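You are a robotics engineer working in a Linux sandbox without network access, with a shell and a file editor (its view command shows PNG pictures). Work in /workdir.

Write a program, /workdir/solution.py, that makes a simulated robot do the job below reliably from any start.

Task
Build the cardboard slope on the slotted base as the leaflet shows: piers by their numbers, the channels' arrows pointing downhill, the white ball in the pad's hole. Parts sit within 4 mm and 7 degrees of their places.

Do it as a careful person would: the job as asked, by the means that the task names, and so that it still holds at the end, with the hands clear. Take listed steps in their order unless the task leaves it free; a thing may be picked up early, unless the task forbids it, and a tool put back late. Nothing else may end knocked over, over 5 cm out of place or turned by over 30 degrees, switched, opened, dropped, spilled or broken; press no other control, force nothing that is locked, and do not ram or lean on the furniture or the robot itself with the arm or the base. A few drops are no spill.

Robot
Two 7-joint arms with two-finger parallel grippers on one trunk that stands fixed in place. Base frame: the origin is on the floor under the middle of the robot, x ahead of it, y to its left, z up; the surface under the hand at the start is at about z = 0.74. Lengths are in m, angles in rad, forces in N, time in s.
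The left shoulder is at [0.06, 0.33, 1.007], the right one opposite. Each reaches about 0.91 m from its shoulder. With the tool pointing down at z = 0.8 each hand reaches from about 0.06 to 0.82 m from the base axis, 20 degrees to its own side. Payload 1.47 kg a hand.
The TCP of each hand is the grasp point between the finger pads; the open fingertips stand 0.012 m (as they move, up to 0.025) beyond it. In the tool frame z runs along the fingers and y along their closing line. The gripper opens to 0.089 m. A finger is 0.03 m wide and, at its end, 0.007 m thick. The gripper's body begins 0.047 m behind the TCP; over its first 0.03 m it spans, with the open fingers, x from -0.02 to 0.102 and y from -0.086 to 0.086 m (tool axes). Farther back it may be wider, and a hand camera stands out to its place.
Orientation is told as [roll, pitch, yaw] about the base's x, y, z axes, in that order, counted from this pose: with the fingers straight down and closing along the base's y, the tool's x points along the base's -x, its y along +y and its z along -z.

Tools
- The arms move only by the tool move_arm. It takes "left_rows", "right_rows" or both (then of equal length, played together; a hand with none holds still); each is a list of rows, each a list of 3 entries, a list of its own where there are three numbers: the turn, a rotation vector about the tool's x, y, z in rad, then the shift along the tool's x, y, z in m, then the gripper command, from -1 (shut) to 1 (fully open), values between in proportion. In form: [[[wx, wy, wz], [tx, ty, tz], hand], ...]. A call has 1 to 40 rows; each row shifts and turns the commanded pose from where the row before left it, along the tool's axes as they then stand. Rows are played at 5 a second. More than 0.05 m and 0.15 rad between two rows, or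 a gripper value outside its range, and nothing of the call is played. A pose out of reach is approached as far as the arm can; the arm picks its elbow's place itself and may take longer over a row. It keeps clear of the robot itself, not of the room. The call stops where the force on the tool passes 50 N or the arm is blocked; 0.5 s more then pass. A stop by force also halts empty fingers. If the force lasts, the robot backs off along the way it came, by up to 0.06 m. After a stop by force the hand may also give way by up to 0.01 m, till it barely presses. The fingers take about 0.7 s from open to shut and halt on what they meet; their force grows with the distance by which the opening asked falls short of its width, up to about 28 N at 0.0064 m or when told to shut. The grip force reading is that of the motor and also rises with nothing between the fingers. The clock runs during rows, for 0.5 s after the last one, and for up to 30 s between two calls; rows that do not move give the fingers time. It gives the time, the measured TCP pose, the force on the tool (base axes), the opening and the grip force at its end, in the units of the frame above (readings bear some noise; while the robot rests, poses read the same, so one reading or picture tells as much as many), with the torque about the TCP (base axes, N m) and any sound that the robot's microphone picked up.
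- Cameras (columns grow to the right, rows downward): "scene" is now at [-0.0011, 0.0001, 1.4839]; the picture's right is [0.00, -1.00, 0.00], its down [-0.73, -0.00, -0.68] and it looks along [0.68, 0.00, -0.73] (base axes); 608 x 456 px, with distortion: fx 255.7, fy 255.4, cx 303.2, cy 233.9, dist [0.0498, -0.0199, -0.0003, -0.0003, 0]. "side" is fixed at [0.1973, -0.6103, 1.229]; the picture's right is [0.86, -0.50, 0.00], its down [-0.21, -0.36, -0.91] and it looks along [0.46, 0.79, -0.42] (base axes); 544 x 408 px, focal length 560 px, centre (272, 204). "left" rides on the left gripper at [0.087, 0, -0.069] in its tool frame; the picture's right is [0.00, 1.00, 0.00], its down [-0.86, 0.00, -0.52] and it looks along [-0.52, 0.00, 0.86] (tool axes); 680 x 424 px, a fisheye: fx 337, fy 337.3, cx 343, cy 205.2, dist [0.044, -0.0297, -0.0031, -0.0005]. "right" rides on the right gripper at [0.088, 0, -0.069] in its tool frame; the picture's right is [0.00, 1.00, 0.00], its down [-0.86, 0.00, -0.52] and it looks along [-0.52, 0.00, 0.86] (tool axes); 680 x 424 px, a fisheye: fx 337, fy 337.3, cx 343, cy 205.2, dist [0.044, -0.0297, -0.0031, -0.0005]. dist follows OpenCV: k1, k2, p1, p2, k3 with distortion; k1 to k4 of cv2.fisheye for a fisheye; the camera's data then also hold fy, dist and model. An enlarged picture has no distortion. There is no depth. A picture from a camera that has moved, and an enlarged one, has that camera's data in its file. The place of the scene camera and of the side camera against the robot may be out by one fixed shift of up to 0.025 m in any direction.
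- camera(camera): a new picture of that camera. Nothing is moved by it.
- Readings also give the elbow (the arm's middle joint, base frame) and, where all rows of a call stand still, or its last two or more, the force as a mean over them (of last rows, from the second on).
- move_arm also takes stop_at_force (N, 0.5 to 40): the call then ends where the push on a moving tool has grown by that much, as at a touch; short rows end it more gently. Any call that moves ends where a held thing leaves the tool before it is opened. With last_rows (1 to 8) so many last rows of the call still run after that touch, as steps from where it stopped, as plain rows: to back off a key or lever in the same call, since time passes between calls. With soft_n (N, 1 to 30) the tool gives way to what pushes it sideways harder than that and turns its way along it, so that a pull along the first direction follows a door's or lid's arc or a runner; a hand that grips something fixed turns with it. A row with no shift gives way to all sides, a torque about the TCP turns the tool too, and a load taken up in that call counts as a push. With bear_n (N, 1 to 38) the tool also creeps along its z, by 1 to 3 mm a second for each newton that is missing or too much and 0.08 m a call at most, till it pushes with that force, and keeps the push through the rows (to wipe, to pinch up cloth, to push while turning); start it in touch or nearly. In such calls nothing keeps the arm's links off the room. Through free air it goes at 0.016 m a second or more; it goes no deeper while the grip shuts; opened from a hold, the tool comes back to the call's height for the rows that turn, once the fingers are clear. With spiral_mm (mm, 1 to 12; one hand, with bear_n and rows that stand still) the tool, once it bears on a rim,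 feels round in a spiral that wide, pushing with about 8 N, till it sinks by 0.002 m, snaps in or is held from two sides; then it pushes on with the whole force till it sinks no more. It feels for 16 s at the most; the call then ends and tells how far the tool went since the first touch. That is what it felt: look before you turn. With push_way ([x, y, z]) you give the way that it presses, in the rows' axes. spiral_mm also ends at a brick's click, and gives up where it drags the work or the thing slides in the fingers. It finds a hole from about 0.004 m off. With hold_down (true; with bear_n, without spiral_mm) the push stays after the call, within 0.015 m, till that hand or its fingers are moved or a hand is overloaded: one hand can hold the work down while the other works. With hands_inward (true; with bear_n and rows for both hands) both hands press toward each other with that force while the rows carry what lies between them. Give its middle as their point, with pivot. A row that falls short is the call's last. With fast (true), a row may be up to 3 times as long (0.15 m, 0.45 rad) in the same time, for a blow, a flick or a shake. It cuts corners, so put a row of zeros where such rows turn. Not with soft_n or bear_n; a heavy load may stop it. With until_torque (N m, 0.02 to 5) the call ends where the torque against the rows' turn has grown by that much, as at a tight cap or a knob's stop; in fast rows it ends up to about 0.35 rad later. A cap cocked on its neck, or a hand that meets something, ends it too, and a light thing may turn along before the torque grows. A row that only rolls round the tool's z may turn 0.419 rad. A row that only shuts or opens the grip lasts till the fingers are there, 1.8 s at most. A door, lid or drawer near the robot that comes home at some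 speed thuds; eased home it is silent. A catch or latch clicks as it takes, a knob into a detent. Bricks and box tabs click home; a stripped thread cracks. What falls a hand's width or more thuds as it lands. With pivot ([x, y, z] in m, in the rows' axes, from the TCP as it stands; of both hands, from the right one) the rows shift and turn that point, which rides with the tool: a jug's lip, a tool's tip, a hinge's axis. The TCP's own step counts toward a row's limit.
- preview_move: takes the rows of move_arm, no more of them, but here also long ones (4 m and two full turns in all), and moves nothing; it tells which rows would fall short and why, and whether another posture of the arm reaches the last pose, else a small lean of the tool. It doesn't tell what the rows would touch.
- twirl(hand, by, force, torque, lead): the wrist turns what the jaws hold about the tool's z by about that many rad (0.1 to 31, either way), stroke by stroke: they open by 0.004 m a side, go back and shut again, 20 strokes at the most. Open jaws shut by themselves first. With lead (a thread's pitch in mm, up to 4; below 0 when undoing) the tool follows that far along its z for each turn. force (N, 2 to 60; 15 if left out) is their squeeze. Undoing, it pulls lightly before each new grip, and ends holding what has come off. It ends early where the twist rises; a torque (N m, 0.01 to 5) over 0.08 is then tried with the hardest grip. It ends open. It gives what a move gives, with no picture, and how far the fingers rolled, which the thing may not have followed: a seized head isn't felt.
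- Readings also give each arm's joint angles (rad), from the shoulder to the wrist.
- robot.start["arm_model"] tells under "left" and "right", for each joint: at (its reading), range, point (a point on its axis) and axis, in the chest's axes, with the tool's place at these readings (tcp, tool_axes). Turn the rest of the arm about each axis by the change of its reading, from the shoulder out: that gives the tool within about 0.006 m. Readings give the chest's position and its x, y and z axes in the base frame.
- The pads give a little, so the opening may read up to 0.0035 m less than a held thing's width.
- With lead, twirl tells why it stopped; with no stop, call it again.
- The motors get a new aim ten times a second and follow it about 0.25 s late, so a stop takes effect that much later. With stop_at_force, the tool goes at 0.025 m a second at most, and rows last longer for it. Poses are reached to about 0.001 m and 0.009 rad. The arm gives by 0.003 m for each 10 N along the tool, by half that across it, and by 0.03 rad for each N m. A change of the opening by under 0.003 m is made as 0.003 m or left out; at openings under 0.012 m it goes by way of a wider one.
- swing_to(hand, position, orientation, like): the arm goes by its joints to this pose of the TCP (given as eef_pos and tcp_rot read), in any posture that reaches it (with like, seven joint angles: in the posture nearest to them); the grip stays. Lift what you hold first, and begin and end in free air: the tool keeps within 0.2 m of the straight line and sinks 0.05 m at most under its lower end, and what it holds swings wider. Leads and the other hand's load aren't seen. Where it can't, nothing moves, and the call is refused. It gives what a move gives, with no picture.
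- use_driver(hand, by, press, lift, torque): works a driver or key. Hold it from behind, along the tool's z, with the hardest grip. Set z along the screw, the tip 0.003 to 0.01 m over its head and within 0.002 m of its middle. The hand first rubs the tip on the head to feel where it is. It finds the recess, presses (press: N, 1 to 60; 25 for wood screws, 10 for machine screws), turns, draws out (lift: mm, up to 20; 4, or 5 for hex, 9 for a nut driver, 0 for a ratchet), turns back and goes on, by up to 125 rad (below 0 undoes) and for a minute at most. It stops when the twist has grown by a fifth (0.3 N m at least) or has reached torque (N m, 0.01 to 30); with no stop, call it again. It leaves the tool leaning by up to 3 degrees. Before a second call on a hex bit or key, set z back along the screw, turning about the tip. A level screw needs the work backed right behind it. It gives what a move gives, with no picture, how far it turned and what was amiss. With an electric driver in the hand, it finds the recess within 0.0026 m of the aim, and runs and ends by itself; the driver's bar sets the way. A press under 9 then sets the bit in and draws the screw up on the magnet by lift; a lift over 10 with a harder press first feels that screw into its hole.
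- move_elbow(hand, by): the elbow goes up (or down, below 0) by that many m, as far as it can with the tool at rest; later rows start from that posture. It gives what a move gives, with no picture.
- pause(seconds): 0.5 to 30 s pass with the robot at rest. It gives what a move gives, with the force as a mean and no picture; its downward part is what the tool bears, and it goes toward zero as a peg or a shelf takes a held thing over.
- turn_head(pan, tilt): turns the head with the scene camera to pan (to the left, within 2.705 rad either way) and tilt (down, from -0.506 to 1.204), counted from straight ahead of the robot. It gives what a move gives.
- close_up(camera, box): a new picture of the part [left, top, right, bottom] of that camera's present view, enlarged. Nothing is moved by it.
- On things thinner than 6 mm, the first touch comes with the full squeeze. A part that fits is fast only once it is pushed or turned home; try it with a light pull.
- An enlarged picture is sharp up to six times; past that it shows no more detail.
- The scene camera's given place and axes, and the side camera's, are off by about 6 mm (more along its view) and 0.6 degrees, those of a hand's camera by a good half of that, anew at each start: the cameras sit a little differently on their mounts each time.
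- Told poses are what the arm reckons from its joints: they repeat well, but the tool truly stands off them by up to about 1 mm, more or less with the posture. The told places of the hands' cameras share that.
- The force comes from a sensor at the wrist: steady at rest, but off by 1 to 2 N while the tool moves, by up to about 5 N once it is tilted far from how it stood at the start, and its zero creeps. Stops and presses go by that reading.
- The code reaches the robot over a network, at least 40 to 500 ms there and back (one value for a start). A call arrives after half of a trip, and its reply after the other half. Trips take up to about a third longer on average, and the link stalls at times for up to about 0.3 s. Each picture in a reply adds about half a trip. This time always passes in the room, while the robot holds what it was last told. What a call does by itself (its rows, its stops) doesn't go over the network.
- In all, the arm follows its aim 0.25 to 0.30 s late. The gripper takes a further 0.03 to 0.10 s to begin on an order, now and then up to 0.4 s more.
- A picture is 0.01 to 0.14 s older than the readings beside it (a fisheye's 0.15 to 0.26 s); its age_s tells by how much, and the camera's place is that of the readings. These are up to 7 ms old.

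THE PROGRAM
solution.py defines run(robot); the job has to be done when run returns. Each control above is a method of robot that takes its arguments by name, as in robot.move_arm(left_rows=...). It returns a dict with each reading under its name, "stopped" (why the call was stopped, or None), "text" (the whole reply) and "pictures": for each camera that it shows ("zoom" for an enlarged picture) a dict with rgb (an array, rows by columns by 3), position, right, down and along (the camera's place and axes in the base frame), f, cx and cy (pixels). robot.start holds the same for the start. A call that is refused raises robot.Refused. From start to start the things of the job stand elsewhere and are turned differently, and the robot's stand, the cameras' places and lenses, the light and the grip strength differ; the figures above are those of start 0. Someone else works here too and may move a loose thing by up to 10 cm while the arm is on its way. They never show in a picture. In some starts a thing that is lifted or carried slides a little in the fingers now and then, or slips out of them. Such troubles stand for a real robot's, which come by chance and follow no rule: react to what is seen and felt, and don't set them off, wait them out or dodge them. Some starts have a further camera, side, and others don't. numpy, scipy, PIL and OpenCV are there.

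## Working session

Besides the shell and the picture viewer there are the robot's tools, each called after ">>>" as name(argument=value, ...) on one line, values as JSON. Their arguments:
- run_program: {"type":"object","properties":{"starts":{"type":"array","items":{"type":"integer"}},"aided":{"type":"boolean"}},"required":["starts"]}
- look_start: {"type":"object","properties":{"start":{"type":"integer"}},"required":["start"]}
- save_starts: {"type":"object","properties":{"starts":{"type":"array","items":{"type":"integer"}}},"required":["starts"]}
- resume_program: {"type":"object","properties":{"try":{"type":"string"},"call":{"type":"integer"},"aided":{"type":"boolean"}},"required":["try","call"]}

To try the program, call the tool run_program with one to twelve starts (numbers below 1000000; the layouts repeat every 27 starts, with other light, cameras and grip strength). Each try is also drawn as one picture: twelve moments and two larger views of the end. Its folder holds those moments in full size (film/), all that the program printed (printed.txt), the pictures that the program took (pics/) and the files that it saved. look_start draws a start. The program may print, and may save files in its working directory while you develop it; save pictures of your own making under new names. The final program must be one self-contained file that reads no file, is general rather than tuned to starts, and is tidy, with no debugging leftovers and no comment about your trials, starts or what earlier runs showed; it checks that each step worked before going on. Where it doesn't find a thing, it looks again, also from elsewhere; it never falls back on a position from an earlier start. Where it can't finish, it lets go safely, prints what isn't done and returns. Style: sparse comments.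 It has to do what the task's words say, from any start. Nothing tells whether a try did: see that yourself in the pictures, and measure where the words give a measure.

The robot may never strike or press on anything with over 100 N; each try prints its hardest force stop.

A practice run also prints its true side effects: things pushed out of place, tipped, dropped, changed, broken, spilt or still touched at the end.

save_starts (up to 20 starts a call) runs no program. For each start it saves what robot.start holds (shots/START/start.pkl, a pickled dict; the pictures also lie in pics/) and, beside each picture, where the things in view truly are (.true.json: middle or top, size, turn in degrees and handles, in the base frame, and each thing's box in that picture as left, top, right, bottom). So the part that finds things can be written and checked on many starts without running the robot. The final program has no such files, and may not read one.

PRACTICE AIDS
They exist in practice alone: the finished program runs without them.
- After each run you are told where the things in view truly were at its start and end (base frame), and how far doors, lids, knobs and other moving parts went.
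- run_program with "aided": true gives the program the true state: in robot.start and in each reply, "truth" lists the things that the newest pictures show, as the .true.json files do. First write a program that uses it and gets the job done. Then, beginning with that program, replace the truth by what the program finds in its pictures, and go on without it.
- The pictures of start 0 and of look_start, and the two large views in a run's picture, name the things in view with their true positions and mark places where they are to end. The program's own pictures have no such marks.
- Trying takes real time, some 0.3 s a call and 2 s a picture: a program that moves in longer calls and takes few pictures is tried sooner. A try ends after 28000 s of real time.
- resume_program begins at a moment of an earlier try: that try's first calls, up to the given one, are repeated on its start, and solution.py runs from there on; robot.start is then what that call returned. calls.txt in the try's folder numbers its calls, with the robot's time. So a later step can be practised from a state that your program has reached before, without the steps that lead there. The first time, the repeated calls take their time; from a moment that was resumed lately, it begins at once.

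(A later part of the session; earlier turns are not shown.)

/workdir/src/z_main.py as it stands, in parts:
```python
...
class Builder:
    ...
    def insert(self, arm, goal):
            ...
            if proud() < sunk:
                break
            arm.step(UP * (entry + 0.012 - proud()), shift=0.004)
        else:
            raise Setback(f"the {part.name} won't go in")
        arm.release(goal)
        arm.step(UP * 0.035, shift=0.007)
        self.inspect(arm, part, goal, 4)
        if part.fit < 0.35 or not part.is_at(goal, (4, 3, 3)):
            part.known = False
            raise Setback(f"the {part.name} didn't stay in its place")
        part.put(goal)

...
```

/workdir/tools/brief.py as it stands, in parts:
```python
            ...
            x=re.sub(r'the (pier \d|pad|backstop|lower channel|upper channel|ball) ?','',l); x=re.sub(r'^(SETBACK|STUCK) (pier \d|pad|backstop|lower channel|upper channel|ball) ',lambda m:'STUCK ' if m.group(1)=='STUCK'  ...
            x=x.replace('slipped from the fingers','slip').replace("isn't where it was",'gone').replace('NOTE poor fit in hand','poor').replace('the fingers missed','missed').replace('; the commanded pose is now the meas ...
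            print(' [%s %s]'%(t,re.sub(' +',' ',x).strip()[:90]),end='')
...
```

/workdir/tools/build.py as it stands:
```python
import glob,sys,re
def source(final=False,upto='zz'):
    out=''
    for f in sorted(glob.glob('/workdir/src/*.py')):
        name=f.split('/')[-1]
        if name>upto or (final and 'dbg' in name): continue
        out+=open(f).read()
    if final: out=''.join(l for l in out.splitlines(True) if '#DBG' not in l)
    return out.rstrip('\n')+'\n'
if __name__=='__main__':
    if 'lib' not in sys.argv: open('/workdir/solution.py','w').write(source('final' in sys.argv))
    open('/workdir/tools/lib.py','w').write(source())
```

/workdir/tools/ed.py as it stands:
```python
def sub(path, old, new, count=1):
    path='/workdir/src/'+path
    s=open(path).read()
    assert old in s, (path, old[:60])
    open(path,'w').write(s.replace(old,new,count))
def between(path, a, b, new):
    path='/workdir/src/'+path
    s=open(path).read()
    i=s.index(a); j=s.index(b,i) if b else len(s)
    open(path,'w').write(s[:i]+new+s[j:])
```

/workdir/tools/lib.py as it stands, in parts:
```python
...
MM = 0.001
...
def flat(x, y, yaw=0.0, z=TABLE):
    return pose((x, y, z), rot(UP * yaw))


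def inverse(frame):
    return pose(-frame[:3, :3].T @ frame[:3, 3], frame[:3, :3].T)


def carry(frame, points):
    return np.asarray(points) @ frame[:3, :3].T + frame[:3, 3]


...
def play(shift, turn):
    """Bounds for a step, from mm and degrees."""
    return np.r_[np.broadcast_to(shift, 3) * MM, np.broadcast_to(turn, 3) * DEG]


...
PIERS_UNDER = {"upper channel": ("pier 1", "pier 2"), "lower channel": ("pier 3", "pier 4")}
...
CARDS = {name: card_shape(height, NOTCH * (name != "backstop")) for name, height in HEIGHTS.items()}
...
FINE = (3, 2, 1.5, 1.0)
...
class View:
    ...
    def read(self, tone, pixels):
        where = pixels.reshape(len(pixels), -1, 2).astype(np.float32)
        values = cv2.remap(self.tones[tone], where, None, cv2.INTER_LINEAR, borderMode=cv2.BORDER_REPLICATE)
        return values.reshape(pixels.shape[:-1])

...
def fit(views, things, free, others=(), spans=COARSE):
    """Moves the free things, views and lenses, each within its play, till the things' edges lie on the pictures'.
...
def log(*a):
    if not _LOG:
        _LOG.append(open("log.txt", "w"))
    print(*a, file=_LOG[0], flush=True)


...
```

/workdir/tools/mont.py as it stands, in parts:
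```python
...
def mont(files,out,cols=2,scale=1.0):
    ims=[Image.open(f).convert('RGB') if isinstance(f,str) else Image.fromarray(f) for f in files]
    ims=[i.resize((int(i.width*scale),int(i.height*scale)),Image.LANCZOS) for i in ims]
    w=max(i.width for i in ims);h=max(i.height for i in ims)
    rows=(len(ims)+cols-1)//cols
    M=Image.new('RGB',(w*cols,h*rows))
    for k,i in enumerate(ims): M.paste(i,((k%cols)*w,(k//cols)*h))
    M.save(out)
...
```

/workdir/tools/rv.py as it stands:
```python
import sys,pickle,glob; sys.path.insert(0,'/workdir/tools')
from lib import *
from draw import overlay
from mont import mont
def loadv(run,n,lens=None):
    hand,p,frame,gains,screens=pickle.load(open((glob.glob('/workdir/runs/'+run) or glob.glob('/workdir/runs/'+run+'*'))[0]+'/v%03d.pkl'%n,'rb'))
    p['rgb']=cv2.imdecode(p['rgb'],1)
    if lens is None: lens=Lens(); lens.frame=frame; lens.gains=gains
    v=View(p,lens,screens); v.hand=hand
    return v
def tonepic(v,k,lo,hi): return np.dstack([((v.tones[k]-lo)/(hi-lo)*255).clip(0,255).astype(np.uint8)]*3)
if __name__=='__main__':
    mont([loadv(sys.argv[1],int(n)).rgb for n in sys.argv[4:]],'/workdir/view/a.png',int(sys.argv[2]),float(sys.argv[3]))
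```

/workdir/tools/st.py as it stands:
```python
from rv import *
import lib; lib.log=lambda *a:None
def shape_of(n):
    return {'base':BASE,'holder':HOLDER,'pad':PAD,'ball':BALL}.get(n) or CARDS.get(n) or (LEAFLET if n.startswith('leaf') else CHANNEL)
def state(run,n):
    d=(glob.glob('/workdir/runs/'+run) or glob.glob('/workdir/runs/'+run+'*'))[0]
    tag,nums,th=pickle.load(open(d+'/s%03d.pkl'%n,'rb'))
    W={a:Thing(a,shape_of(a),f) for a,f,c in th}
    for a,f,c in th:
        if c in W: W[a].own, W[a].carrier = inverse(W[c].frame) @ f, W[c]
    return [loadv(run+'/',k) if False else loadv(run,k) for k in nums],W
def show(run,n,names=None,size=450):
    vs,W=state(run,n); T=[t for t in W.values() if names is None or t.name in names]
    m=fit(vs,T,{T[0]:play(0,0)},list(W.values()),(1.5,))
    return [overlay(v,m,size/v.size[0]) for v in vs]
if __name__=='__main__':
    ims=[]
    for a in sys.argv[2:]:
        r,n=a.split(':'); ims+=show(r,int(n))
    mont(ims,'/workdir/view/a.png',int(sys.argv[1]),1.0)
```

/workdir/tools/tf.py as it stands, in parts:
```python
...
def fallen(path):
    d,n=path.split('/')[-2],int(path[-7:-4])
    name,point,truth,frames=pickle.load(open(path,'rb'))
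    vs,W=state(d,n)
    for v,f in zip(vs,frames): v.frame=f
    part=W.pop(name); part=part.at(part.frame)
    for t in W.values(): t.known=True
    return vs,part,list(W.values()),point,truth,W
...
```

```bash
cd /workdir/tools; cat > t12.py <<'EOF'
# base x/y estimate variants in channel / ball inspections, judged by the true part-to-base offset
from st import *
import re
def cases(d):
    L=open(d+'/log.txt').read().splitlines(); v=None; out=[]
    for l in L:
        m=re.match(r'    #\d+ view (\d+)',l)
        if m: v=int(m[1])
        m=re.match(r'  inspect (lower channel|upper channel|ball) .* vs truth \[([^\]]*)\]',l)
        if m: out.append((m[1],v,np.array(m[2].split(),float)))
    return out
def run(d,name,n,mode):
    vs,W=state(d.split('/')[-1],n)
    for t in W.values(): t.known=True
    base,part=W['base'],W[name]; others=list(W.values())
    built=[base]+[t for t in W.values() if t.carrier is base and t is not part]
    free={base:play((1.2,1.2,.5),(0,0,.1))}
    if mode=='B': built=[base]
    if mode=='C': free={base:play(0,0)}
    if mode=='D': free.update({t:play((1.5,1,0),(0,1 if t.name in CARDS else 0,0.5)) for t in built[1:]})
    fit(vs,built,free,others,(4,)+FINE)
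    free[part]=play(3,0 if name=='ball' else 3)
    if mode in 'AC': free.update({W[k]:play((.2,.3,0),(0,.7,0)) for k in PIERS_UNDER.get(name,())})
    fit(vs,built+[part],free,others,(4,)+FINE)
    return part.middle,base.frame
R={m:[] for m in 'ABCD'}
for d in sorted(glob.glob('/workdir/runs/024_*')):
    row=[]
    for name,n,diff in cases(d):
        mid,bf=run(d,name,n,'A'); truth=mid-diff*MM
        b0=np.array([0.559 if bf[0,3]<0.58 else 0.609,round((bf[1,3]-0.03)/0.05)*0.05+0.03,.74])
        for m in 'ABCD':
            mid,bf=run(d,name,n,m)
            e=carry(inverse(bf),mid)-carry(inverse(flat(*b0[:2],-np.pi/2)),truth)
            R[m].append((name[0],*(e*1000)))
for m in R:
    for k in 'lub':
        a=np.array([r[1:] for r in R[m] if r[0]==k]); print(m,k,len(a),'mean',a.mean(0).round(2),'sd',a.std(0).round(2),'max',np.abs(a).max(0).round(1))
EOF
time python t12.py
```

```text
A l 36 mean [-0.11  0.25  0.44] sd [0.71 0.4  0.77] max [1.5 1.1 2.3]
A u 43 mean [-0.16  0.18  0.68] sd [0.59 0.3  0.52] max [1.5 0.8 1.6]
A b 36 mean [0.56 0.03 0.25] sd [0.7  0.63 0.64] max [2.3 1.6 1.5]
B l 36 mean [0.06 0.21 0.71] sd [0.64 0.4  0.69] max [1.4 1.1 2.3]
B u 43 mean [0.23 0.22 1.02] sd [0.72 0.31 0.52] max [2.7 0.8 2.2]
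B b 36 mean [ 0.12 -0.01  0.64] sd [0.6  0.52 0.62] max [1.3 1.5 1.9]
C l 36 mean [0.37 0.17 0.55] sd [0.66 0.74 0.71] max [1.4 1.5 1.8]
C u 43 mean [ 0.48 -0.01  0.84] sd [0.69 0.94 0.57] max [2.7 2.2 2.2]
C b 36 mean [ 0.5  -0.33  0.64] sd [0.59 0.65 0.61] max [1.8 1.9 1.9]
D l 36 mean [0.05 0.22 0.64] sd [0.59 0.4  0.68] max [1.3 1.1 2.3]
D u 43 mean [-0.    0.21  0.85] sd [0.84 0.32 0.46] max [2.8 0.8 1.7]
D b 36 mean [ 0.09 -0.01  0.52] sd [0.61 0.52 0.68] max [1.3 1.5 1.9]
real	4m19.195s
user	4m15.518s
sys	0m0.423s
```

```bash
cd /workdir; sed -i 's/not part.is_at(goal, (4, 3, 3))/not part.is_at(goal)/' src/z_main.py; sed -i 's/^DROPS = .*/DROPS = ["pier 1", "pier 2", "pier 3", "pier 4", "pad", "backstop", "lower channel", "upper channel", "ball"]/; s/^SEED = .*/SEED = 2/' src/d_dbg.py; python tools/build.py
```

```text
(no output)
```

>>> run_program(starts=[16,17,18,19,21,22], aided=true)

```text
start 16: the program ran to its end; ended at 1549 s after 705 calls; force stops 0; side effects: none; picture: runs/025_start16/film.png
truly, at the start (base frame, m): card pier middle [0.652, 0.235, 0.798], turned -71.0 degrees; card pier middle [0.613, 0.348, 0.79], turned -71.0 degrees; card pier middle [0.665, 0.197, 0.776], turned -71.0 degrees; card pier middle [0.626, 0.31, 0.769], turned -71.0 degrees; card backstop middle [0.639, 0.273, 0.776], turned -71.0 degrees; card channel middle [0.658, -0.07, 0.749], turned -87.0 degrees; card channel middle [0.729, -0.092, 0.749], turned -89.0 degrees; target pad middle [0.513, -0.247, 0.748], turned 170.0 degrees; white ball middle [0.802, -0.24, 0.749], turned -48.0 degrees; pier holder middle [0.639, 0.273, 0.749], turned -71.0 degrees
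truly, at the end (base frame, m): card pier middle [0.559, 0.2, 0.798], turned -90.0 degrees; card pier middle [0.559, 0.09, 0.79], turned 90.0 degrees; card pier middle [0.707, 0.159, 0.743], turned -153.0 degrees; card pier middle [0.559, -0.07, 0.769], turned -90.0 degrees; card backstop middle [0.674, 0.132, 0.77], turned -75.0 degrees; card channel middle [0.622, 0.041, 0.755], turned -90.0 degrees; card channel middle [0.558, -0.018, 0.778], turned -90.0 degrees; target pad middle [0.559, -0.119, 0.766], turned 180.0 degrees; white ball middle [0.559, -0.119, 0.781], turned -7.0 degrees; metal spacer middle [0.576, -0.398, 0.76], turned -90.0 degrees; metal spacer middle [0.624, -0.398, 0.76], turned -90.0 degrees; orange ball middle [0.532, -0.422, 0.755], turned 90.0 degrees; metal spacer middle [0.576, -0.446, 0.76], turned -90.0 degrees; metal spacer middle [0.624, -0.446, 0.76], turned -90.0 degrees; orange ball middle [0.532, -0.47, 0.755], turned 90.0 degrees; metal spacer middle [0.576, -0.494, 0.76], turned -90.0 degrees
Trying again: the pier 1 slipped from the fingers
Trying again: the pier 2 slipped from the fingers
Trying again: the pier 3 slipped from the fingers
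solution.py:1701: UserWarning: Gimbal lock detected. Setting third angle to zero since it is not possible to uniquely determine all angles.
  self.transfer(part, failed[part])
Trying again: the left arm was stopped: stopped in row 22 (left hand): the force on the tool changed by as much as was asked; the commanded pose now lies on the row's line, as far along as the tool got
Trying again: the fingers missed the pier 3
Trying again: the left arm was stopped: stopped in row 22 (left hand): the force on the tool changed by as much as was asked; the commanded pose now lies on the row's line, as far along as the tool got
Trying again: the fingers missed the pier 3
Trying again: the fingers missed the pier 3
Trying again: the fingers missed the pier 3
Trying again: the left arm was stopped: stopped in row 22 (left hand): the force on the tool changed by as much as was asked; the commanded pose now lies on the row's line, as far along as the tool got
Trying again: the left arm was stopped: stopped in row 22 (left hand): the force on the tool changed by as much as was asked; the commanded pose now lies on the row's line, as far along as the tool got
Trying again: the pier 4 slipped from the fingers
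Trying again: the pad slipped from the fingers
Trying again: the backstop slipped from the fingers
Trying again: the lower channel slipped from the fingers
Trying again: the lower channel didn't stay in its place
Trying again: the lower channel isn't where it was
Trying again: the lower channel isn't where it was
Trying again: the lower channel isn't where it was
Trying again: the lower channel isn't where it was
Trying again: the lower channel isn't where it was
Trying again: the upper channel slipped from the fingers
Trying again: the ball slipped from the fingers
The slope is built.

start 17: the program ran to its end; ended at 1146 s after 631 calls; force stops 0; side effects: none; picture: runs/025_start17/film.png
truly, at the start (base frame, m): card pier middle [0.692, 0.19, 0.798], turned -104.0 degrees; card pier middle [0.722, 0.307, 0.79], turned -104.0 degrees; card pier middle [0.682, 0.152, 0.776], turned -104.0 degrees; card pier middle [0.712, 0.268, 0.769], turned -104.0 degrees; card backstop middle [0.702, 0.229, 0.776], turned -104.0 degrees; card channel middle [0.656, -0.026, 0.749], turned 93.0 degrees; card channel middle [0.724, -0.032, 0.749], turned 89.0 degrees; target pad middle [0.535, -0.253, 0.748], turned -76.0 degrees; white ball middle [0.713, -0.167, 0.749], turned 82.0 degrees; pier holder middle [0.702, 0.229, 0.749], turned -104.0 degrees
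truly, at the end (base frame, m): card pier middle [0.559, 0.2, 0.798], turned -91.0 degrees; card pier middle [0.559, 0.09, 0.79], turned -90.0 degrees; card pier middle [0.559, 0.04, 0.776], turned -90.0 degrees; card pier middle [0.71, 0.263, 0.769], turned -105.0 degrees; card backstop middle [0.559, -0.155, 0.776], turned -89.0 degrees; card channel middle [0.451, 0.128, 0.749], turned -91.0 degrees; card channel middle [0.454, 0.128, 0.762], turned -24.0 degrees; target pad middle [0.558, -0.118, 0.766], turned -90.0 degrees; white ball middle [0.558, -0.118, 0.781], turned 148.0 degrees; metal spacer middle [0.576, -0.398, 0.76], turned -90.0 degrees; metal spacer middle [0.624, -0.398, 0.76], turned -90.0 degrees; orange ball middle [0.532, -0.422, 0.755], turned 90.0 degrees; metal spacer middle [0.576, -0.446, 0.76], turned -90.0 degrees; metal spacer middle [0.624, -0.446, 0.76], turned -90.0 degrees; orange ball middle [0.532, -0.47, 0.755], turned 90.0 degrees; metal spacer middle [0.576, -0.494, 0.76], turned -90.0 degrees
Trying again: the pier 1 slipped from the fingers
Trying again: the pier 2 slipped from the fingers
solution.py:1701: UserWarning: Gimbal lock detected. Setting third angle to zero since it is not possible to uniquely determine all angles.
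  self.transfer(part, failed[part])
Trying again: the pier 2 slipped from the fingers
Trying again: the pier 3 slipped from the fingers
Trying again: the pier 4 slipped from the fingers
Trying again: the pad slipped from the fingers
Trying again: the backstop slipped from the fingers
Trying again: the lower channel slipped from the fingers
Trying again: the left arm was stopped: stopped in row 18 (left hand): the force on the tool changed by as much as was asked; the commanded pose now lies on the row's line, as far along as the tool got
Trying again: the left arm was stopped: stopped in row 18 (left hand): the force on the tool changed by as much as was asked; the commanded pose now lies on the row's line, as far along as the tool got
Trying again: the right arm was stopped: stopped in row 18 (right hand): the force on the tool changed by as much as was asked; the commanded pose now lies on the row's line, as far along as the tool got
Trying again: the right arm was stopped: stopped in row 18 (right hand): the force on the tool changed by as much as was asked; the commanded pose now lies on the row's line, as far along as the tool got
Trying again: the fingers missed the upper channel
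Trying again: the fingers missed the upper channel
Trying again: the fingers missed the upper channel
Trying again: the left arm was stopped: stopped in row 18 (left hand): the force on the tool changed by as much as was asked; the commanded pose now lies on the row's line, as far along as the tool got
Trying again: the right arm was stopped: stopped in row 18 (right hand): the force on the tool changed by as much as was asked; the commanded pose now lies on the row's line, as far along as the tool got
Trying again: the upper channel isn't where it was
Trying again: the ball slipped from the fingers
The slope is built.

start 18: the program ran to its end; ended at 901 s after 479 calls; force stops 0; side effects: none; picture: runs/025_start18/film.png
truly, at the start (base frame, m): card pier middle [0.675, 0.15, 0.798], turned -94.0 degrees; card pier middle [0.683, 0.27, 0.79], turned -94.0 degrees; card pier middle [0.672, 0.11, 0.776], turned -94.0 degrees; card pier middle [0.68, 0.23, 0.769], turned -94.0 degrees; card backstop middle [0.678, 0.19, 0.776], turned -94.0 degrees; card channel middle [0.655, -0.044, 0.749], turned -88.0 degrees; card channel middle [0.718, -0.071, 0.749], turned -87.0 degrees; target pad middle [0.578, -0.189, 0.748], turned -103.0 degrees; white ball middle [0.847, -0.16, 0.749], turned -52.0 degrees; metal spacer middle [0.576, -0.348, 0.76], turned -90.0 degrees; orange ball middle [0.532, -0.372, 0.755], turned 90.0 degrees; metal spacer middle [0.624, -0.348, 0.76], turned -90.0 degrees; metal spacer middle [0.576, -0.396, 0.76], turned -90.0 degrees; orange ball middle [0.532, -0.42, 0.755], turned 90.0 degrees; pier holder middle [0.678, 0.19, 0.749], turned -94.0 degrees; metal spacer middle [0.624, -0.396, 0.76], turned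 -90.0 degrees
truly, at the end (base frame, m): card pier middle [0.559, 0.25, 0.798], turned -90.0 degrees; card pier middle [0.559, 0.14, 0.79], turned -90.0 degrees; card pier middle [0.559, 0.09, 0.776], turned -90.0 degrees; card pier middle [0.559, -0.02, 0.769], turned -90.0 degrees; card backstop middle [0.559, -0.105, 0.776], turned -90.0 degrees; card channel middle [0.559, 0.033, 0.793], turned -90.0 degrees; card channel middle [0.559, 0.194, 0.836], turned -90.0 degrees; target pad middle [0.559, -0.067, 0.766], turned -90.0 degrees; white ball middle [0.559, -0.067, 0.781], turned -147.0 degrees; metal spacer middle [0.576, -0.348, 0.76], turned -90.0 degrees; metal spacer middle [0.624, -0.348, 0.76], turned -90.0 degrees; orange ball middle [0.532, -0.372, 0.755], turned 90.0 degrees; metal spacer middle [0.576, -0.396, 0.76], turned -90.0 degrees; metal spacer middle [0.624, -0.396, 0.76], turned -90.0 degrees; orange ball middle [0.532, -0.42, 0.755], turned 90.0 degrees; metal spacer middle [0.576, -0.444, 0.76], turned -90.0 degrees
Trying again: the pier 1 slipped from the fingers
Trying again: the pier 2 slipped from the fingers
Trying again: the pier 3 slipped from the fingers
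Trying again: the pier 4 slipped from the fingers
Trying again: the pad slipped from the fingers
Trying again: the backstop slipped from the fingers
solution.py:1701: UserWarning: Gimbal lock detected. Setting third angle to zero since it is not possible to uniquely determine all angles.
  self.transfer(part, failed[part])
Trying again: the lower channel slipped from the fingers
Trying again: the upper channel slipped from the fingers
Trying again: the ball slipped from the fingers
The slope is built.

start 19: the program ran to its end; ended at 918 s after 430 calls; force stops 0; side effects: none; picture: runs/025_start19/film.png
truly, at the start (base frame, m): card pier middle [0.682, 0.163, 0.798], turned -95.0 degrees; card pier middle [0.692, 0.282, 0.79], turned -95.0 degrees; card pier middle [0.679, 0.123, 0.776], turned -95.0 degrees; card pier middle [0.689, 0.242, 0.769], turned -95.0 degrees; card backstop middle [0.685, 0.202, 0.776], turned -95.0 degrees; card channel middle [0.616, -0.043, 0.749], turned 82.0 degrees; card channel middle [0.7, -0.024, 0.749], turned -98.0 degrees; target pad middle [0.481, -0.212, 0.748], turned -25.0 degrees; white ball middle [0.806, -0.104, 0.749], turned -100.0 degrees; orange ball middle [0.532, -0.322, 0.755], turned 90.0 degrees; metal spacer middle [0.576, -0.298, 0.76], turned -90.0 degrees; pier holder middle [0.685, 0.202, 0.749], turned -95.0 degrees; orange ball middle [0.532, -0.37, 0.755], turned 90.0 degrees; metal spacer middle [0.576, -0.346, 0.76], turned -90.0 degrees; metal spacer middle [0.624, -0.298, 0.76], turned -90.0 degrees
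truly, at the end (base frame, m): card pier middle [0.558, 0.3, 0.798], turned -90.0 degrees; card pier middle [0.559, 0.19, 0.79], turned -90.0 degrees; card pier middle [0.559, 0.139, 0.776], turned -90.0 degrees; card pier middle [0.657, 0.092, 0.766], turned -94.0 degrees; card backstop middle [0.559, -0.055, 0.776], turned -90.0 degrees; card channel middle [0.559, 0.242, 0.836], turned -90.0 degrees; card channel middle [0.558, 0.084, 0.792], turned -90.0 degrees; target pad middle [0.559, -0.017, 0.766], turned 0.0 degrees; white ball middle [0.559, -0.017, 0.781], turned -178.0 degrees; metal spacer middle [0.576, -0.298, 0.76], turned -90.0 degrees; metal spacer middle [0.624, -0.298, 0.76], turned -90.0 degrees; orange ball middle [0.532, -0.322, 0.755], turned 90.0 degrees; metal spacer middle [0.576, -0.346, 0.76], turned -90.0 degrees; metal spacer middle [0.624, -0.346, 0.76], turned -90.0 degrees; orange ball middle [0.532, -0.37, 0.755], turned 90.0 degrees; metal spacer middle [0.576, -0.394, 0.76], turned -90.0 degrees
Trying again: the pier 1 slipped from the fingers
Trying again: the pier 2 slipped from the fingers
Trying again: the pier 3 slipped from the fingers
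Trying again: the pier 4 slipped from the fingers
Trying again: the pad slipped from the fingers
Trying again: the backstop slipped from the fingers
Trying again: the lower channel slipped from the fingers
Trying again: the fingers missed the upper channel
Trying again: the upper channel slipped from the fingers
Trying again: the ball slipped from the fingers
The slope is built.

start 21: the program ran to its end; ended at 1031 s after 485 calls; force stops 0; side effects: none; picture: runs/025_start21/film.png
truly, at the start (base frame, m): card pier middle [0.686, 0.031, 0.798], turned -103.0 degrees; card pier middle [0.714, 0.148, 0.79], turned -103.0 degrees; card pier middle [0.677, -0.008, 0.776], turned -103.0 degrees; card pier middle [0.704, 0.109, 0.769], turned -103.0 degrees; card backstop middle [0.695, 0.07, 0.776], turned -103.0 degrees; card channel middle [0.658, -0.219, 0.749], turned -75.0 degrees; card channel middle [0.743, -0.214, 0.749], turned -77.0 degrees; target pad middle [0.601, -0.387, 0.748], turned -131.0 degrees; white ball middle [0.864, -0.337, 0.749], turned 109.0 degrees; pier holder middle [0.695, 0.07, 0.749], turned -103.0 degrees; metal spacer middle [0.576, -0.498, 0.76], turned -90.0 degrees
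truly, at the end (base frame, m): card pier middle [0.559, 0.1, 0.798], turned -90.0 degrees; card pier middle [0.559, -0.01, 0.79], turned -90.0 degrees; card pier middle [0.559, -0.059, 0.776], turned -90.0 degrees; card pier middle [0.704, 0.108, 0.769], turned -104.0 degrees; card backstop middle [0.559, -0.255, 0.776], turned -90.0 degrees; card channel middle [0.627, -0.018, 0.755], turned -100.0 degrees; card channel middle [0.56, -0.116, 0.791], turned -89.0 degrees; target pad middle [0.559, -0.218, 0.766], turned -90.0 degrees; white ball middle [0.559, -0.218, 0.781], turned -61.0 degrees; metal spacer middle [0.576, -0.498, 0.76], turned -90.0 degrees; metal spacer middle [0.624, -0.498, 0.76], turned -90.0 degrees; orange ball middle [0.532, -0.522, 0.755], turned 90.0 degrees; metal spacer middle [0.576, -0.546, 0.76], turned -90.0 degrees; metal spacer middle [0.624, -0.546, 0.76], turned -90.0 degrees; orange ball middle [0.532, -0.57, 0.755], turned 90.0 degrees; metal spacer middle [0.576, -0.594, 0.76], turned -90.0 degrees
Trying again: the pier 1 slipped from the fingers
Trying again: the pier 2 slipped from the fingers
solution.py:1701: UserWarning: Gimbal lock detected. Setting third angle to zero since it is not possible to uniquely determine all angles.
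  self.transfer(part, failed[part])
Trying again: the pier 3 slipped from the fingers
Trying again: the pier 4 slipped from the fingers
Trying again: the pad slipped from the fingers
Trying again: the backstop slipped from the fingers
Trying again: the lower channel slipped from the fingers
Trying again: the upper channel isn't where it was
Trying again: the upper channel slipped from the fingers
Trying again: the ball slipped from the fingers
The slope is built.

start 22: the program ran to its end; ended at 1465 s after 639 calls; force stops 0; side effects: none; picture: runs/025_start22/film.png
truly, at the start (base frame, m): card pier middle [0.7, 0.2, 0.798], turned -81.0 degrees; card pier middle [0.681, 0.318, 0.79], turned -81.0 degrees; card pier middle [0.706, 0.16, 0.776], turned -81.0 degrees; card pier middle [0.687, 0.279, 0.769], turned -81.0 degrees; card backstop middle [0.694, 0.239, 0.776], turned -81.0 degrees; card channel middle [0.65, -0.008, 0.749], turned 77.0 degrees; card channel middle [0.721, -0.13, 0.749], turned -92.0 degrees; target pad middle [0.514, -0.216, 0.748], turned -83.0 degrees; white ball middle [0.833, -0.27, 0.749], turned -70.0 degrees; metal spacer middle [0.576, -0.398, 0.76], turned -90.0 degrees; orange ball middle [0.532, -0.422, 0.755], turned 90.0 degrees; metal spacer middle [0.624, -0.398, 0.76], turned -90.0 degrees; ball rest middle [0.724, -0.265, 0.745], turned -90.0 degrees; metal spacer middle [0.576, -0.446, 0.76], turned -90.0 degrees; orange ball middle [0.532, -0.47, 0.755], turned 90.0 degrees; metal spacer middle [0.624, -0.446, 0.76], turned -90.0 degrees
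truly, at the end (base frame, m): card pier middle [0.687, 0.202, 0.784], turned -86.0 degrees; card pier middle [0.559, 0.087, 0.79], turned 90.0 degrees; card pier middle [0.559, 0.04, 0.776], turned -90.0 degrees; card pier middle [0.712, 0.112, 0.743], turned 91.0 degrees; card backstop middle [0.559, -0.155, 0.776], turned -90.0 degrees; card channel middle [0.56, 0.137, 0.802], turned -90.0 degrees; card channel middle [0.56, -0.017, 0.791], turned -89.0 degrees; target pad middle [0.559, -0.118, 0.766], turned -89.0 degrees; white ball middle [0.559, -0.118, 0.781], turned -158.0 degrees; metal spacer middle [0.576, -0.398, 0.76], turned -90.0 degrees; metal spacer middle [0.624, -0.398, 0.76], turned -90.0 degrees; orange ball middle [0.532, -0.422, 0.755], turned 90.0 degrees; metal spacer middle [0.576, -0.446, 0.76], turned -90.0 degrees; metal spacer middle [0.624, -0.446, 0.76], turned -90.0 degrees; orange ball middle [0.532, -0.47, 0.755], turned 90.0 degrees; metal spacer middle [0.576, -0.494, 0.76], turned -90.0 degrees
Trying again: the pier 1 slipped from the fingers
Trying again: the pier 2 slipped from the fingers
Trying again: the pier 3 slipped from the fingers
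Trying again: the fingers missed the pier 2
Trying again: the fingers missed the pier 2
Trying again: the pier 2 isn't where it was
Trying again: the fingers missed the pier 2
Trying again: the pier 4 slipped from the fingers
Trying again: the pad slipped from the fingers
Trying again: the backstop slipped from the fingers
Trying again: the lower channel slipped from the fingers
Trying again: the upper channel slipped from the fingers
Trying again: the fingers missed the upper channel
Trying again: the upper channel didn't stay in its place
Trying again: the upper channel didn't stay in its place
Trying again: the upper channel didn't stay in its place
Trying again: the ball slipped from the fingers
The slope is built.
```

```bash
cd /workdir; sed -i "s/^    if p and 'Gimbal' not in p.*/    if 'Traceback' in p: print('   PRINTED',p[-600:])/; s/x=x.replace('slipped from the fingers','slip')/x=re.sub(r'the (left|right) arm was stopped.*the force on.*','touch',x).replace('slipped from the fingers','slip')/" tools/brief.py; python tools/brief.py 025 | cut -c1-900
```

```text
025_start16: P1:L
   DROP6 [#42 slip] {f019 0.94 e2 t90 z761} {f022 0.96 e2 t90 z761} P1:L21 P2:L
   DROP9 [#95 slip] {f040 0.89 e1 t105 z754} {f043 0.95 e1 t105 z754} P2:R21 P3:L
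   DROP6 [#160 slip] {f061 0.91 e1 t90 z743} {f064 0.89 e2 t90 z743} P3:L161>t [#192 touch] P3:L157>t [#211 missed] {f079 0.9 e2 t90 z743} P3:L161>t [#235 touch] P3:L153>t [#254 missed] {f094 0.9 e2 t90 z743} P3:R164>t [#284 missed] {f104 0.89 e2 t90 z743} P3:R165>t [#315 missed] {f114 0.89 e2 t90 z743} P3:L170>t [#339 touch] P3:L160>t [#350 touch] [#352 STUCK won't go in its place] P4:L
   DROP0 [#368 slip] {f134 0.46 e0 t11 z773} P4:L pad:R
   DROP0 [#422 slip] pad:R~ B:L
   DROP8 [#471 slip] {f166 0.97 e1 t80 z770} [#486 STUCK there is no way to grip] lo:R
   DROP0 [#501 slip] lo:R [#531 didn't stay in its place] lo:L103 [#546 gone] lo:R102 [#561 gone] lo:L103 [#578 gone] lo:R104 [#594 gone] lo:R104 [#609 gone] [#621 STUCK won't go in its place] up:R
   DROP7 [#635 slip] {f230 0.51 e3 t72 z755} [#653 STUCK there is no way to grip] ball:R
   DROP9 [#668 slip] ball:R #701 1548s
025_start17: P1:L
   DROP10 [#41 slip] {f019 0.91 e1 t0 z798} P2:L
   DROP12 [#62 slip] {f029 0.98 e1 t90 z761} P2:R54>t [#91 slip] {f039 0.97 e1 t90 z743} P2:R20 P3:L
   DROP11 [#144 slip] [#146 NOTE review pier 1 0.80 [-1.4 0. 0.1] [ 0.8 -5.7 -1.6]] {f057 0.91 e1 t4 z798} P1:L {f069 0.97 e1 t58 z773} P3:R20 P4:L
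   DROP3 [#233 slip] [#236 NOTE review pier 2 0.96 [-0.8 0.1 1. ] [-0.3 -3.6 5.4]] {f087 0.93 e0 t4 z790} P2:R~ {f101 0.4 e0 t0 z769} [#287 STUCK there is no way to grip] pad:R
   DROP2 [#302 slip] pad:R~ B:L
   DROP2 [#348 slip] {f125 0.4 e1 t0 z776} B:L lo:R
   DROP16 [#406 slip] {f143 0.76 e6 t4 z764} [#422 STUCK there is no way to grip] up:R21>t up:L [#446 touch] up:L [#458 touch] up:R [#469 touch] up:R [#479 touch] up:L [#494 missed] up:L [#516 missed] up:L [#538 missed] up:L [#555 touch] up:R [#566 touch] up:R [#576 gone] [#579 STUCK won't go in its place] ball:R
   DROP6 [#596 slip] ball:R #627 1145s
025_start18: P1:L
   DROP5 [#42 slip] {f019 0.97 e1 t90 z761} {f022 0.95 e1 t90 z761} P1:R22 P2:L
   DROP10 [#98 slip] {f040 0.89 e1 t15 z795} P2:L P3:L
   DROP4 [#150 slip] {f058 0.67 e1 t0 z788} P3:L P4:L
   DROP10 [#202 slip] {f076 0.98 e1 t0 z781} P4:R pad:R
   DROP7 [#255 slip] {f095 1.0 e1 t0 z770} pad:L B:L
   DROP9 [#306 slip] {f110 0.94 e1 t90 z762} B:L54>t B:R21~ lo:R
   DROP4 [#376 slip] lo:R up:R
   DROP2 [#417 slip] up:R ball:R
   DROP23 [#460 slip] #475 900s
025_start19: P1:L
   DROP3 [#41 slip] {f019 0.79 e2 t0 z798} P1:L P2:L
   DROP6 [#85 slip] {f037 0.85 e2 t0 z784} P2:L P3:L
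   DROP9 [#136 slip] {f055 0.96 e2 t42 z784} P3:L P4:L
   DROP9 [#184 slip] {f073 0.73 e2 t90 z766} [#200 STUCK there is no way to grip] pad:R
   DROP6 [#215 slip] pad:L B:L
   DROP6 [#264 slip] {f096 0.69 e2 t0 z788} B:L~ lo:R
   DROP10 [#324 slip] {f116 0.94 e2 t10 z792} up:L [#350 missed] up:L
   DROP28 [#372 slip] {f134 0.96 e2 t8 z836} ball:R
   DROP21 [#404 slip] #426 916s
025_start21: P1:L
   DROP10 [#41 slip] {f019 0.91 e0 t0 z798} P2:L
   DROP9 [#66 slip] {f029 0.7 e1 t68 z761} P2:L60>t P2:R20~ P3:R
   DROP0 [#139 slip] {f051 0.61 e1 t0 z776} P3:L P4:L
   DROP0 [#192 slip] {f069 0.3 e1 t11 z773} {f072 0.28 e1 t11 z773} {f076 0.0 e117} [#239 STUCK can't be found] pad:R
   DROP8 [#252 slip] {f091 1.0 e1 t0 z770} pad:R~ B:R
   DROP11 [#302 slip] {f107 0.99 e1 t1 z789} B:R lo:R
   DROP10 [#352 slip] {f125 0.96 e1 t26 z797} lo:R up:R [#392 gone] up:R
   DROP11 [#417 slip] {f149 0.75 e1 t90 z755} [#432 STUCK there is no way to grip] ball:R
   DROP17 [#448 slip] ball:R #481 1029s
025_start22: P1:L
   DROP6 [#43 slip] {f019 0.73 e1 t90 z784} {f022 0.74 e1 t90 z784} [#57 STUCK there is no way to grip] P2:L
   DROP13 [#69 slip] {f028 0.99 e1 t112 z780} P2:L16 P3:L
   DROP10 [#114 slip] [#116 NOTE review pier 2 0.71 [ 2.8 -0.2 0.6] [-0.4 5.4 -0.6]] {f046 0.5 e20} P2:L [#138 missed] {f052 0.49 e20} P2:L [#160 missed] {f058 0.51 e20} P2:L [#175 gone] {f064 0.51 e20} P2:L [#195 missed] {f070 0.79 e1 t1 z790} {f074 0.93 e1 t37 z779} P3:R17 P4:L
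   DROP10 [#257 slip] {f092 0.95 e0 t180 z763} {f095 0.97 e0 t180 z763} [#283 STUCK there is no way to grip] pad:R
   DROP8 [#298 slip] {f106 0.99 e1 t0 z766} B:L
   DROP13 [#327 slip] {f116 0.97 e1 t89 z762} B:R21 lo:R
   DROP11 [#380 slip] {f134 0.94 e1 t10 z792} lo:L up:R
   DROP8 [#430 slip] {f150 0.96 e2 t27 z754} up:L30 [#461 missed] up:L [#489 didn't stay in its place] {f171 0.93 e1 t28 z802} up:L~ [#528 didn't stay in its place] {f185 0.95 e1 t29 z802} up:L~ [#567 didn't stay in its place] {f199 0.76 e6 t29 z802} [#583 STUCK there is no way to grip] ball:R
   DROP3 [#598 slip] ball:R #635 1462s
```

```bash
cd /workdir/tools; python tf.py p ../runs/025_start17/f101.pkl ../runs/025_start21/f069.pkl ../runs/025_start22/f046.pkl
```

```text
025_s17/f101 pi4 2.6s 0.40 e1 t179/0 far1 alt 0.26 r0.93 t4
025_s21/f069 pi4 2.7s 0.30 e1 t12/11 far3 alt 0.26 r0.76 t173
025_s22/f046 pi2 2.6s 0.50 e20 t57/5 far5 alt 0.79 r0.91 t4
```

View /workdir/view/a.png

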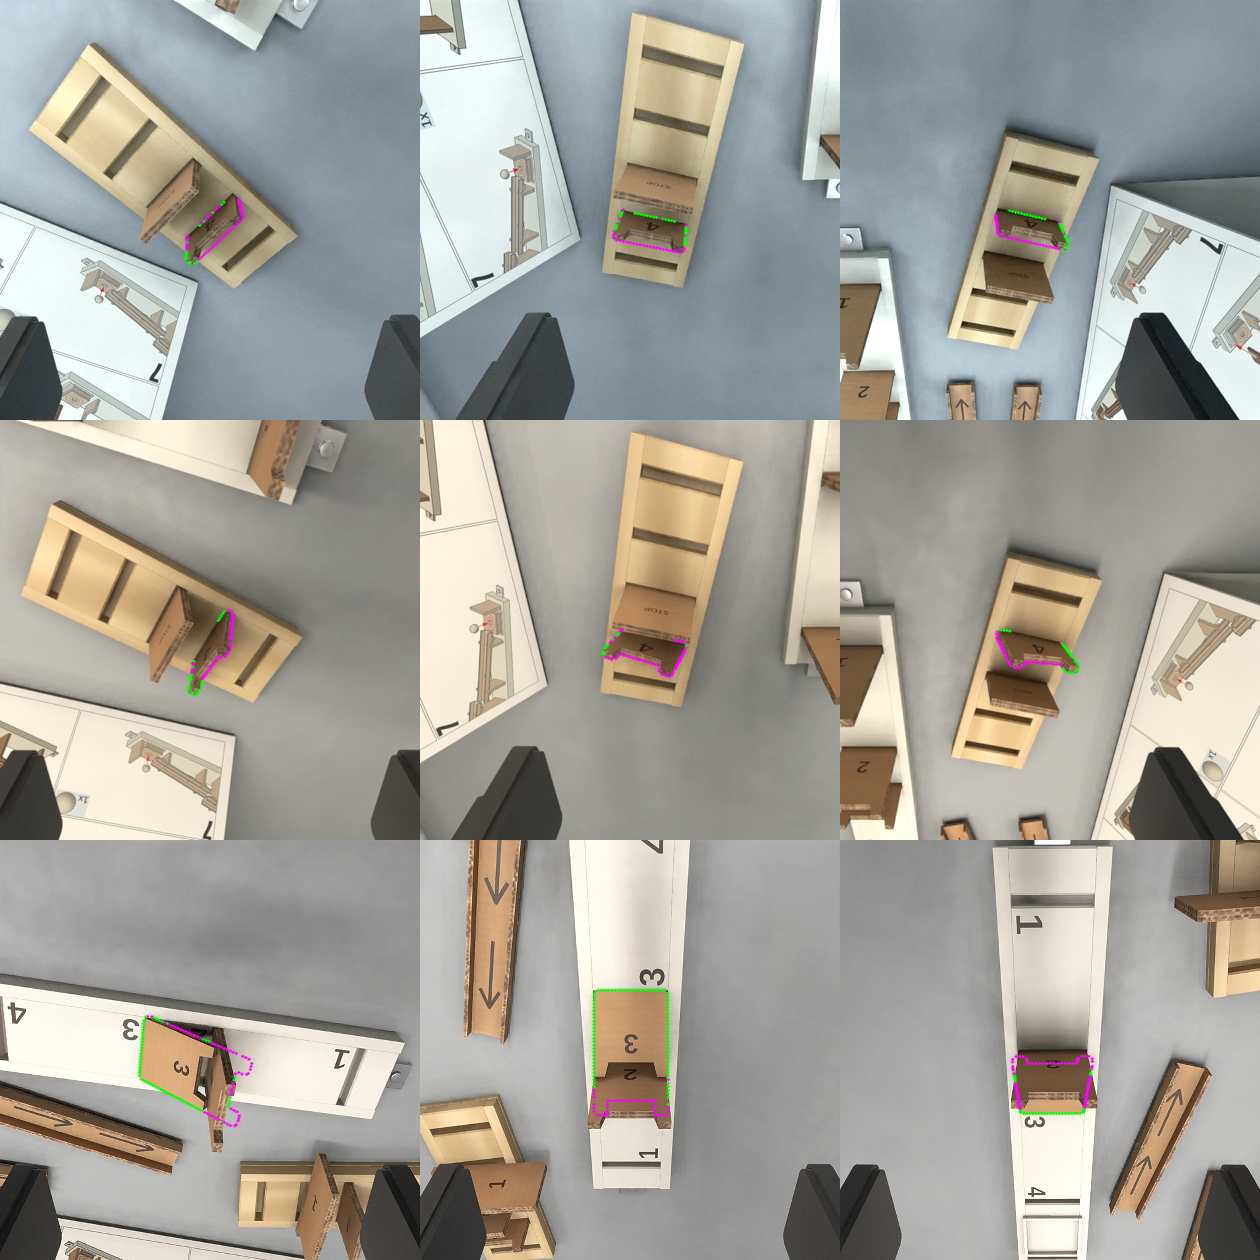

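```bash
cd /workdir/tools; cat > pv.py <<'EOF'
# two views of each fallen state, small
from tf import *
ims=[]
for p in sys.argv[1:]:
    r,n=p.split(':'); vs,part,others,point,truth,W=fallen('/workdir/runs/%s/f%03d.pkl'%(r,int(n)))
    ims+=[cv2.resize(np.ascontiguousarray(v.rgb),(320,320),interpolation=cv2.INTER_AREA) for v in (vs[0],vs[2])]
mont(ims,'/workdir/view/a.png',4,1.0)
EOF
python pv.py 025_start16:64 025_start16:166 025_start16:230 025_start19:73 025_start22:22 025_start17:143 025_start21:149 025_start22:95
```

```text
(no output)
```

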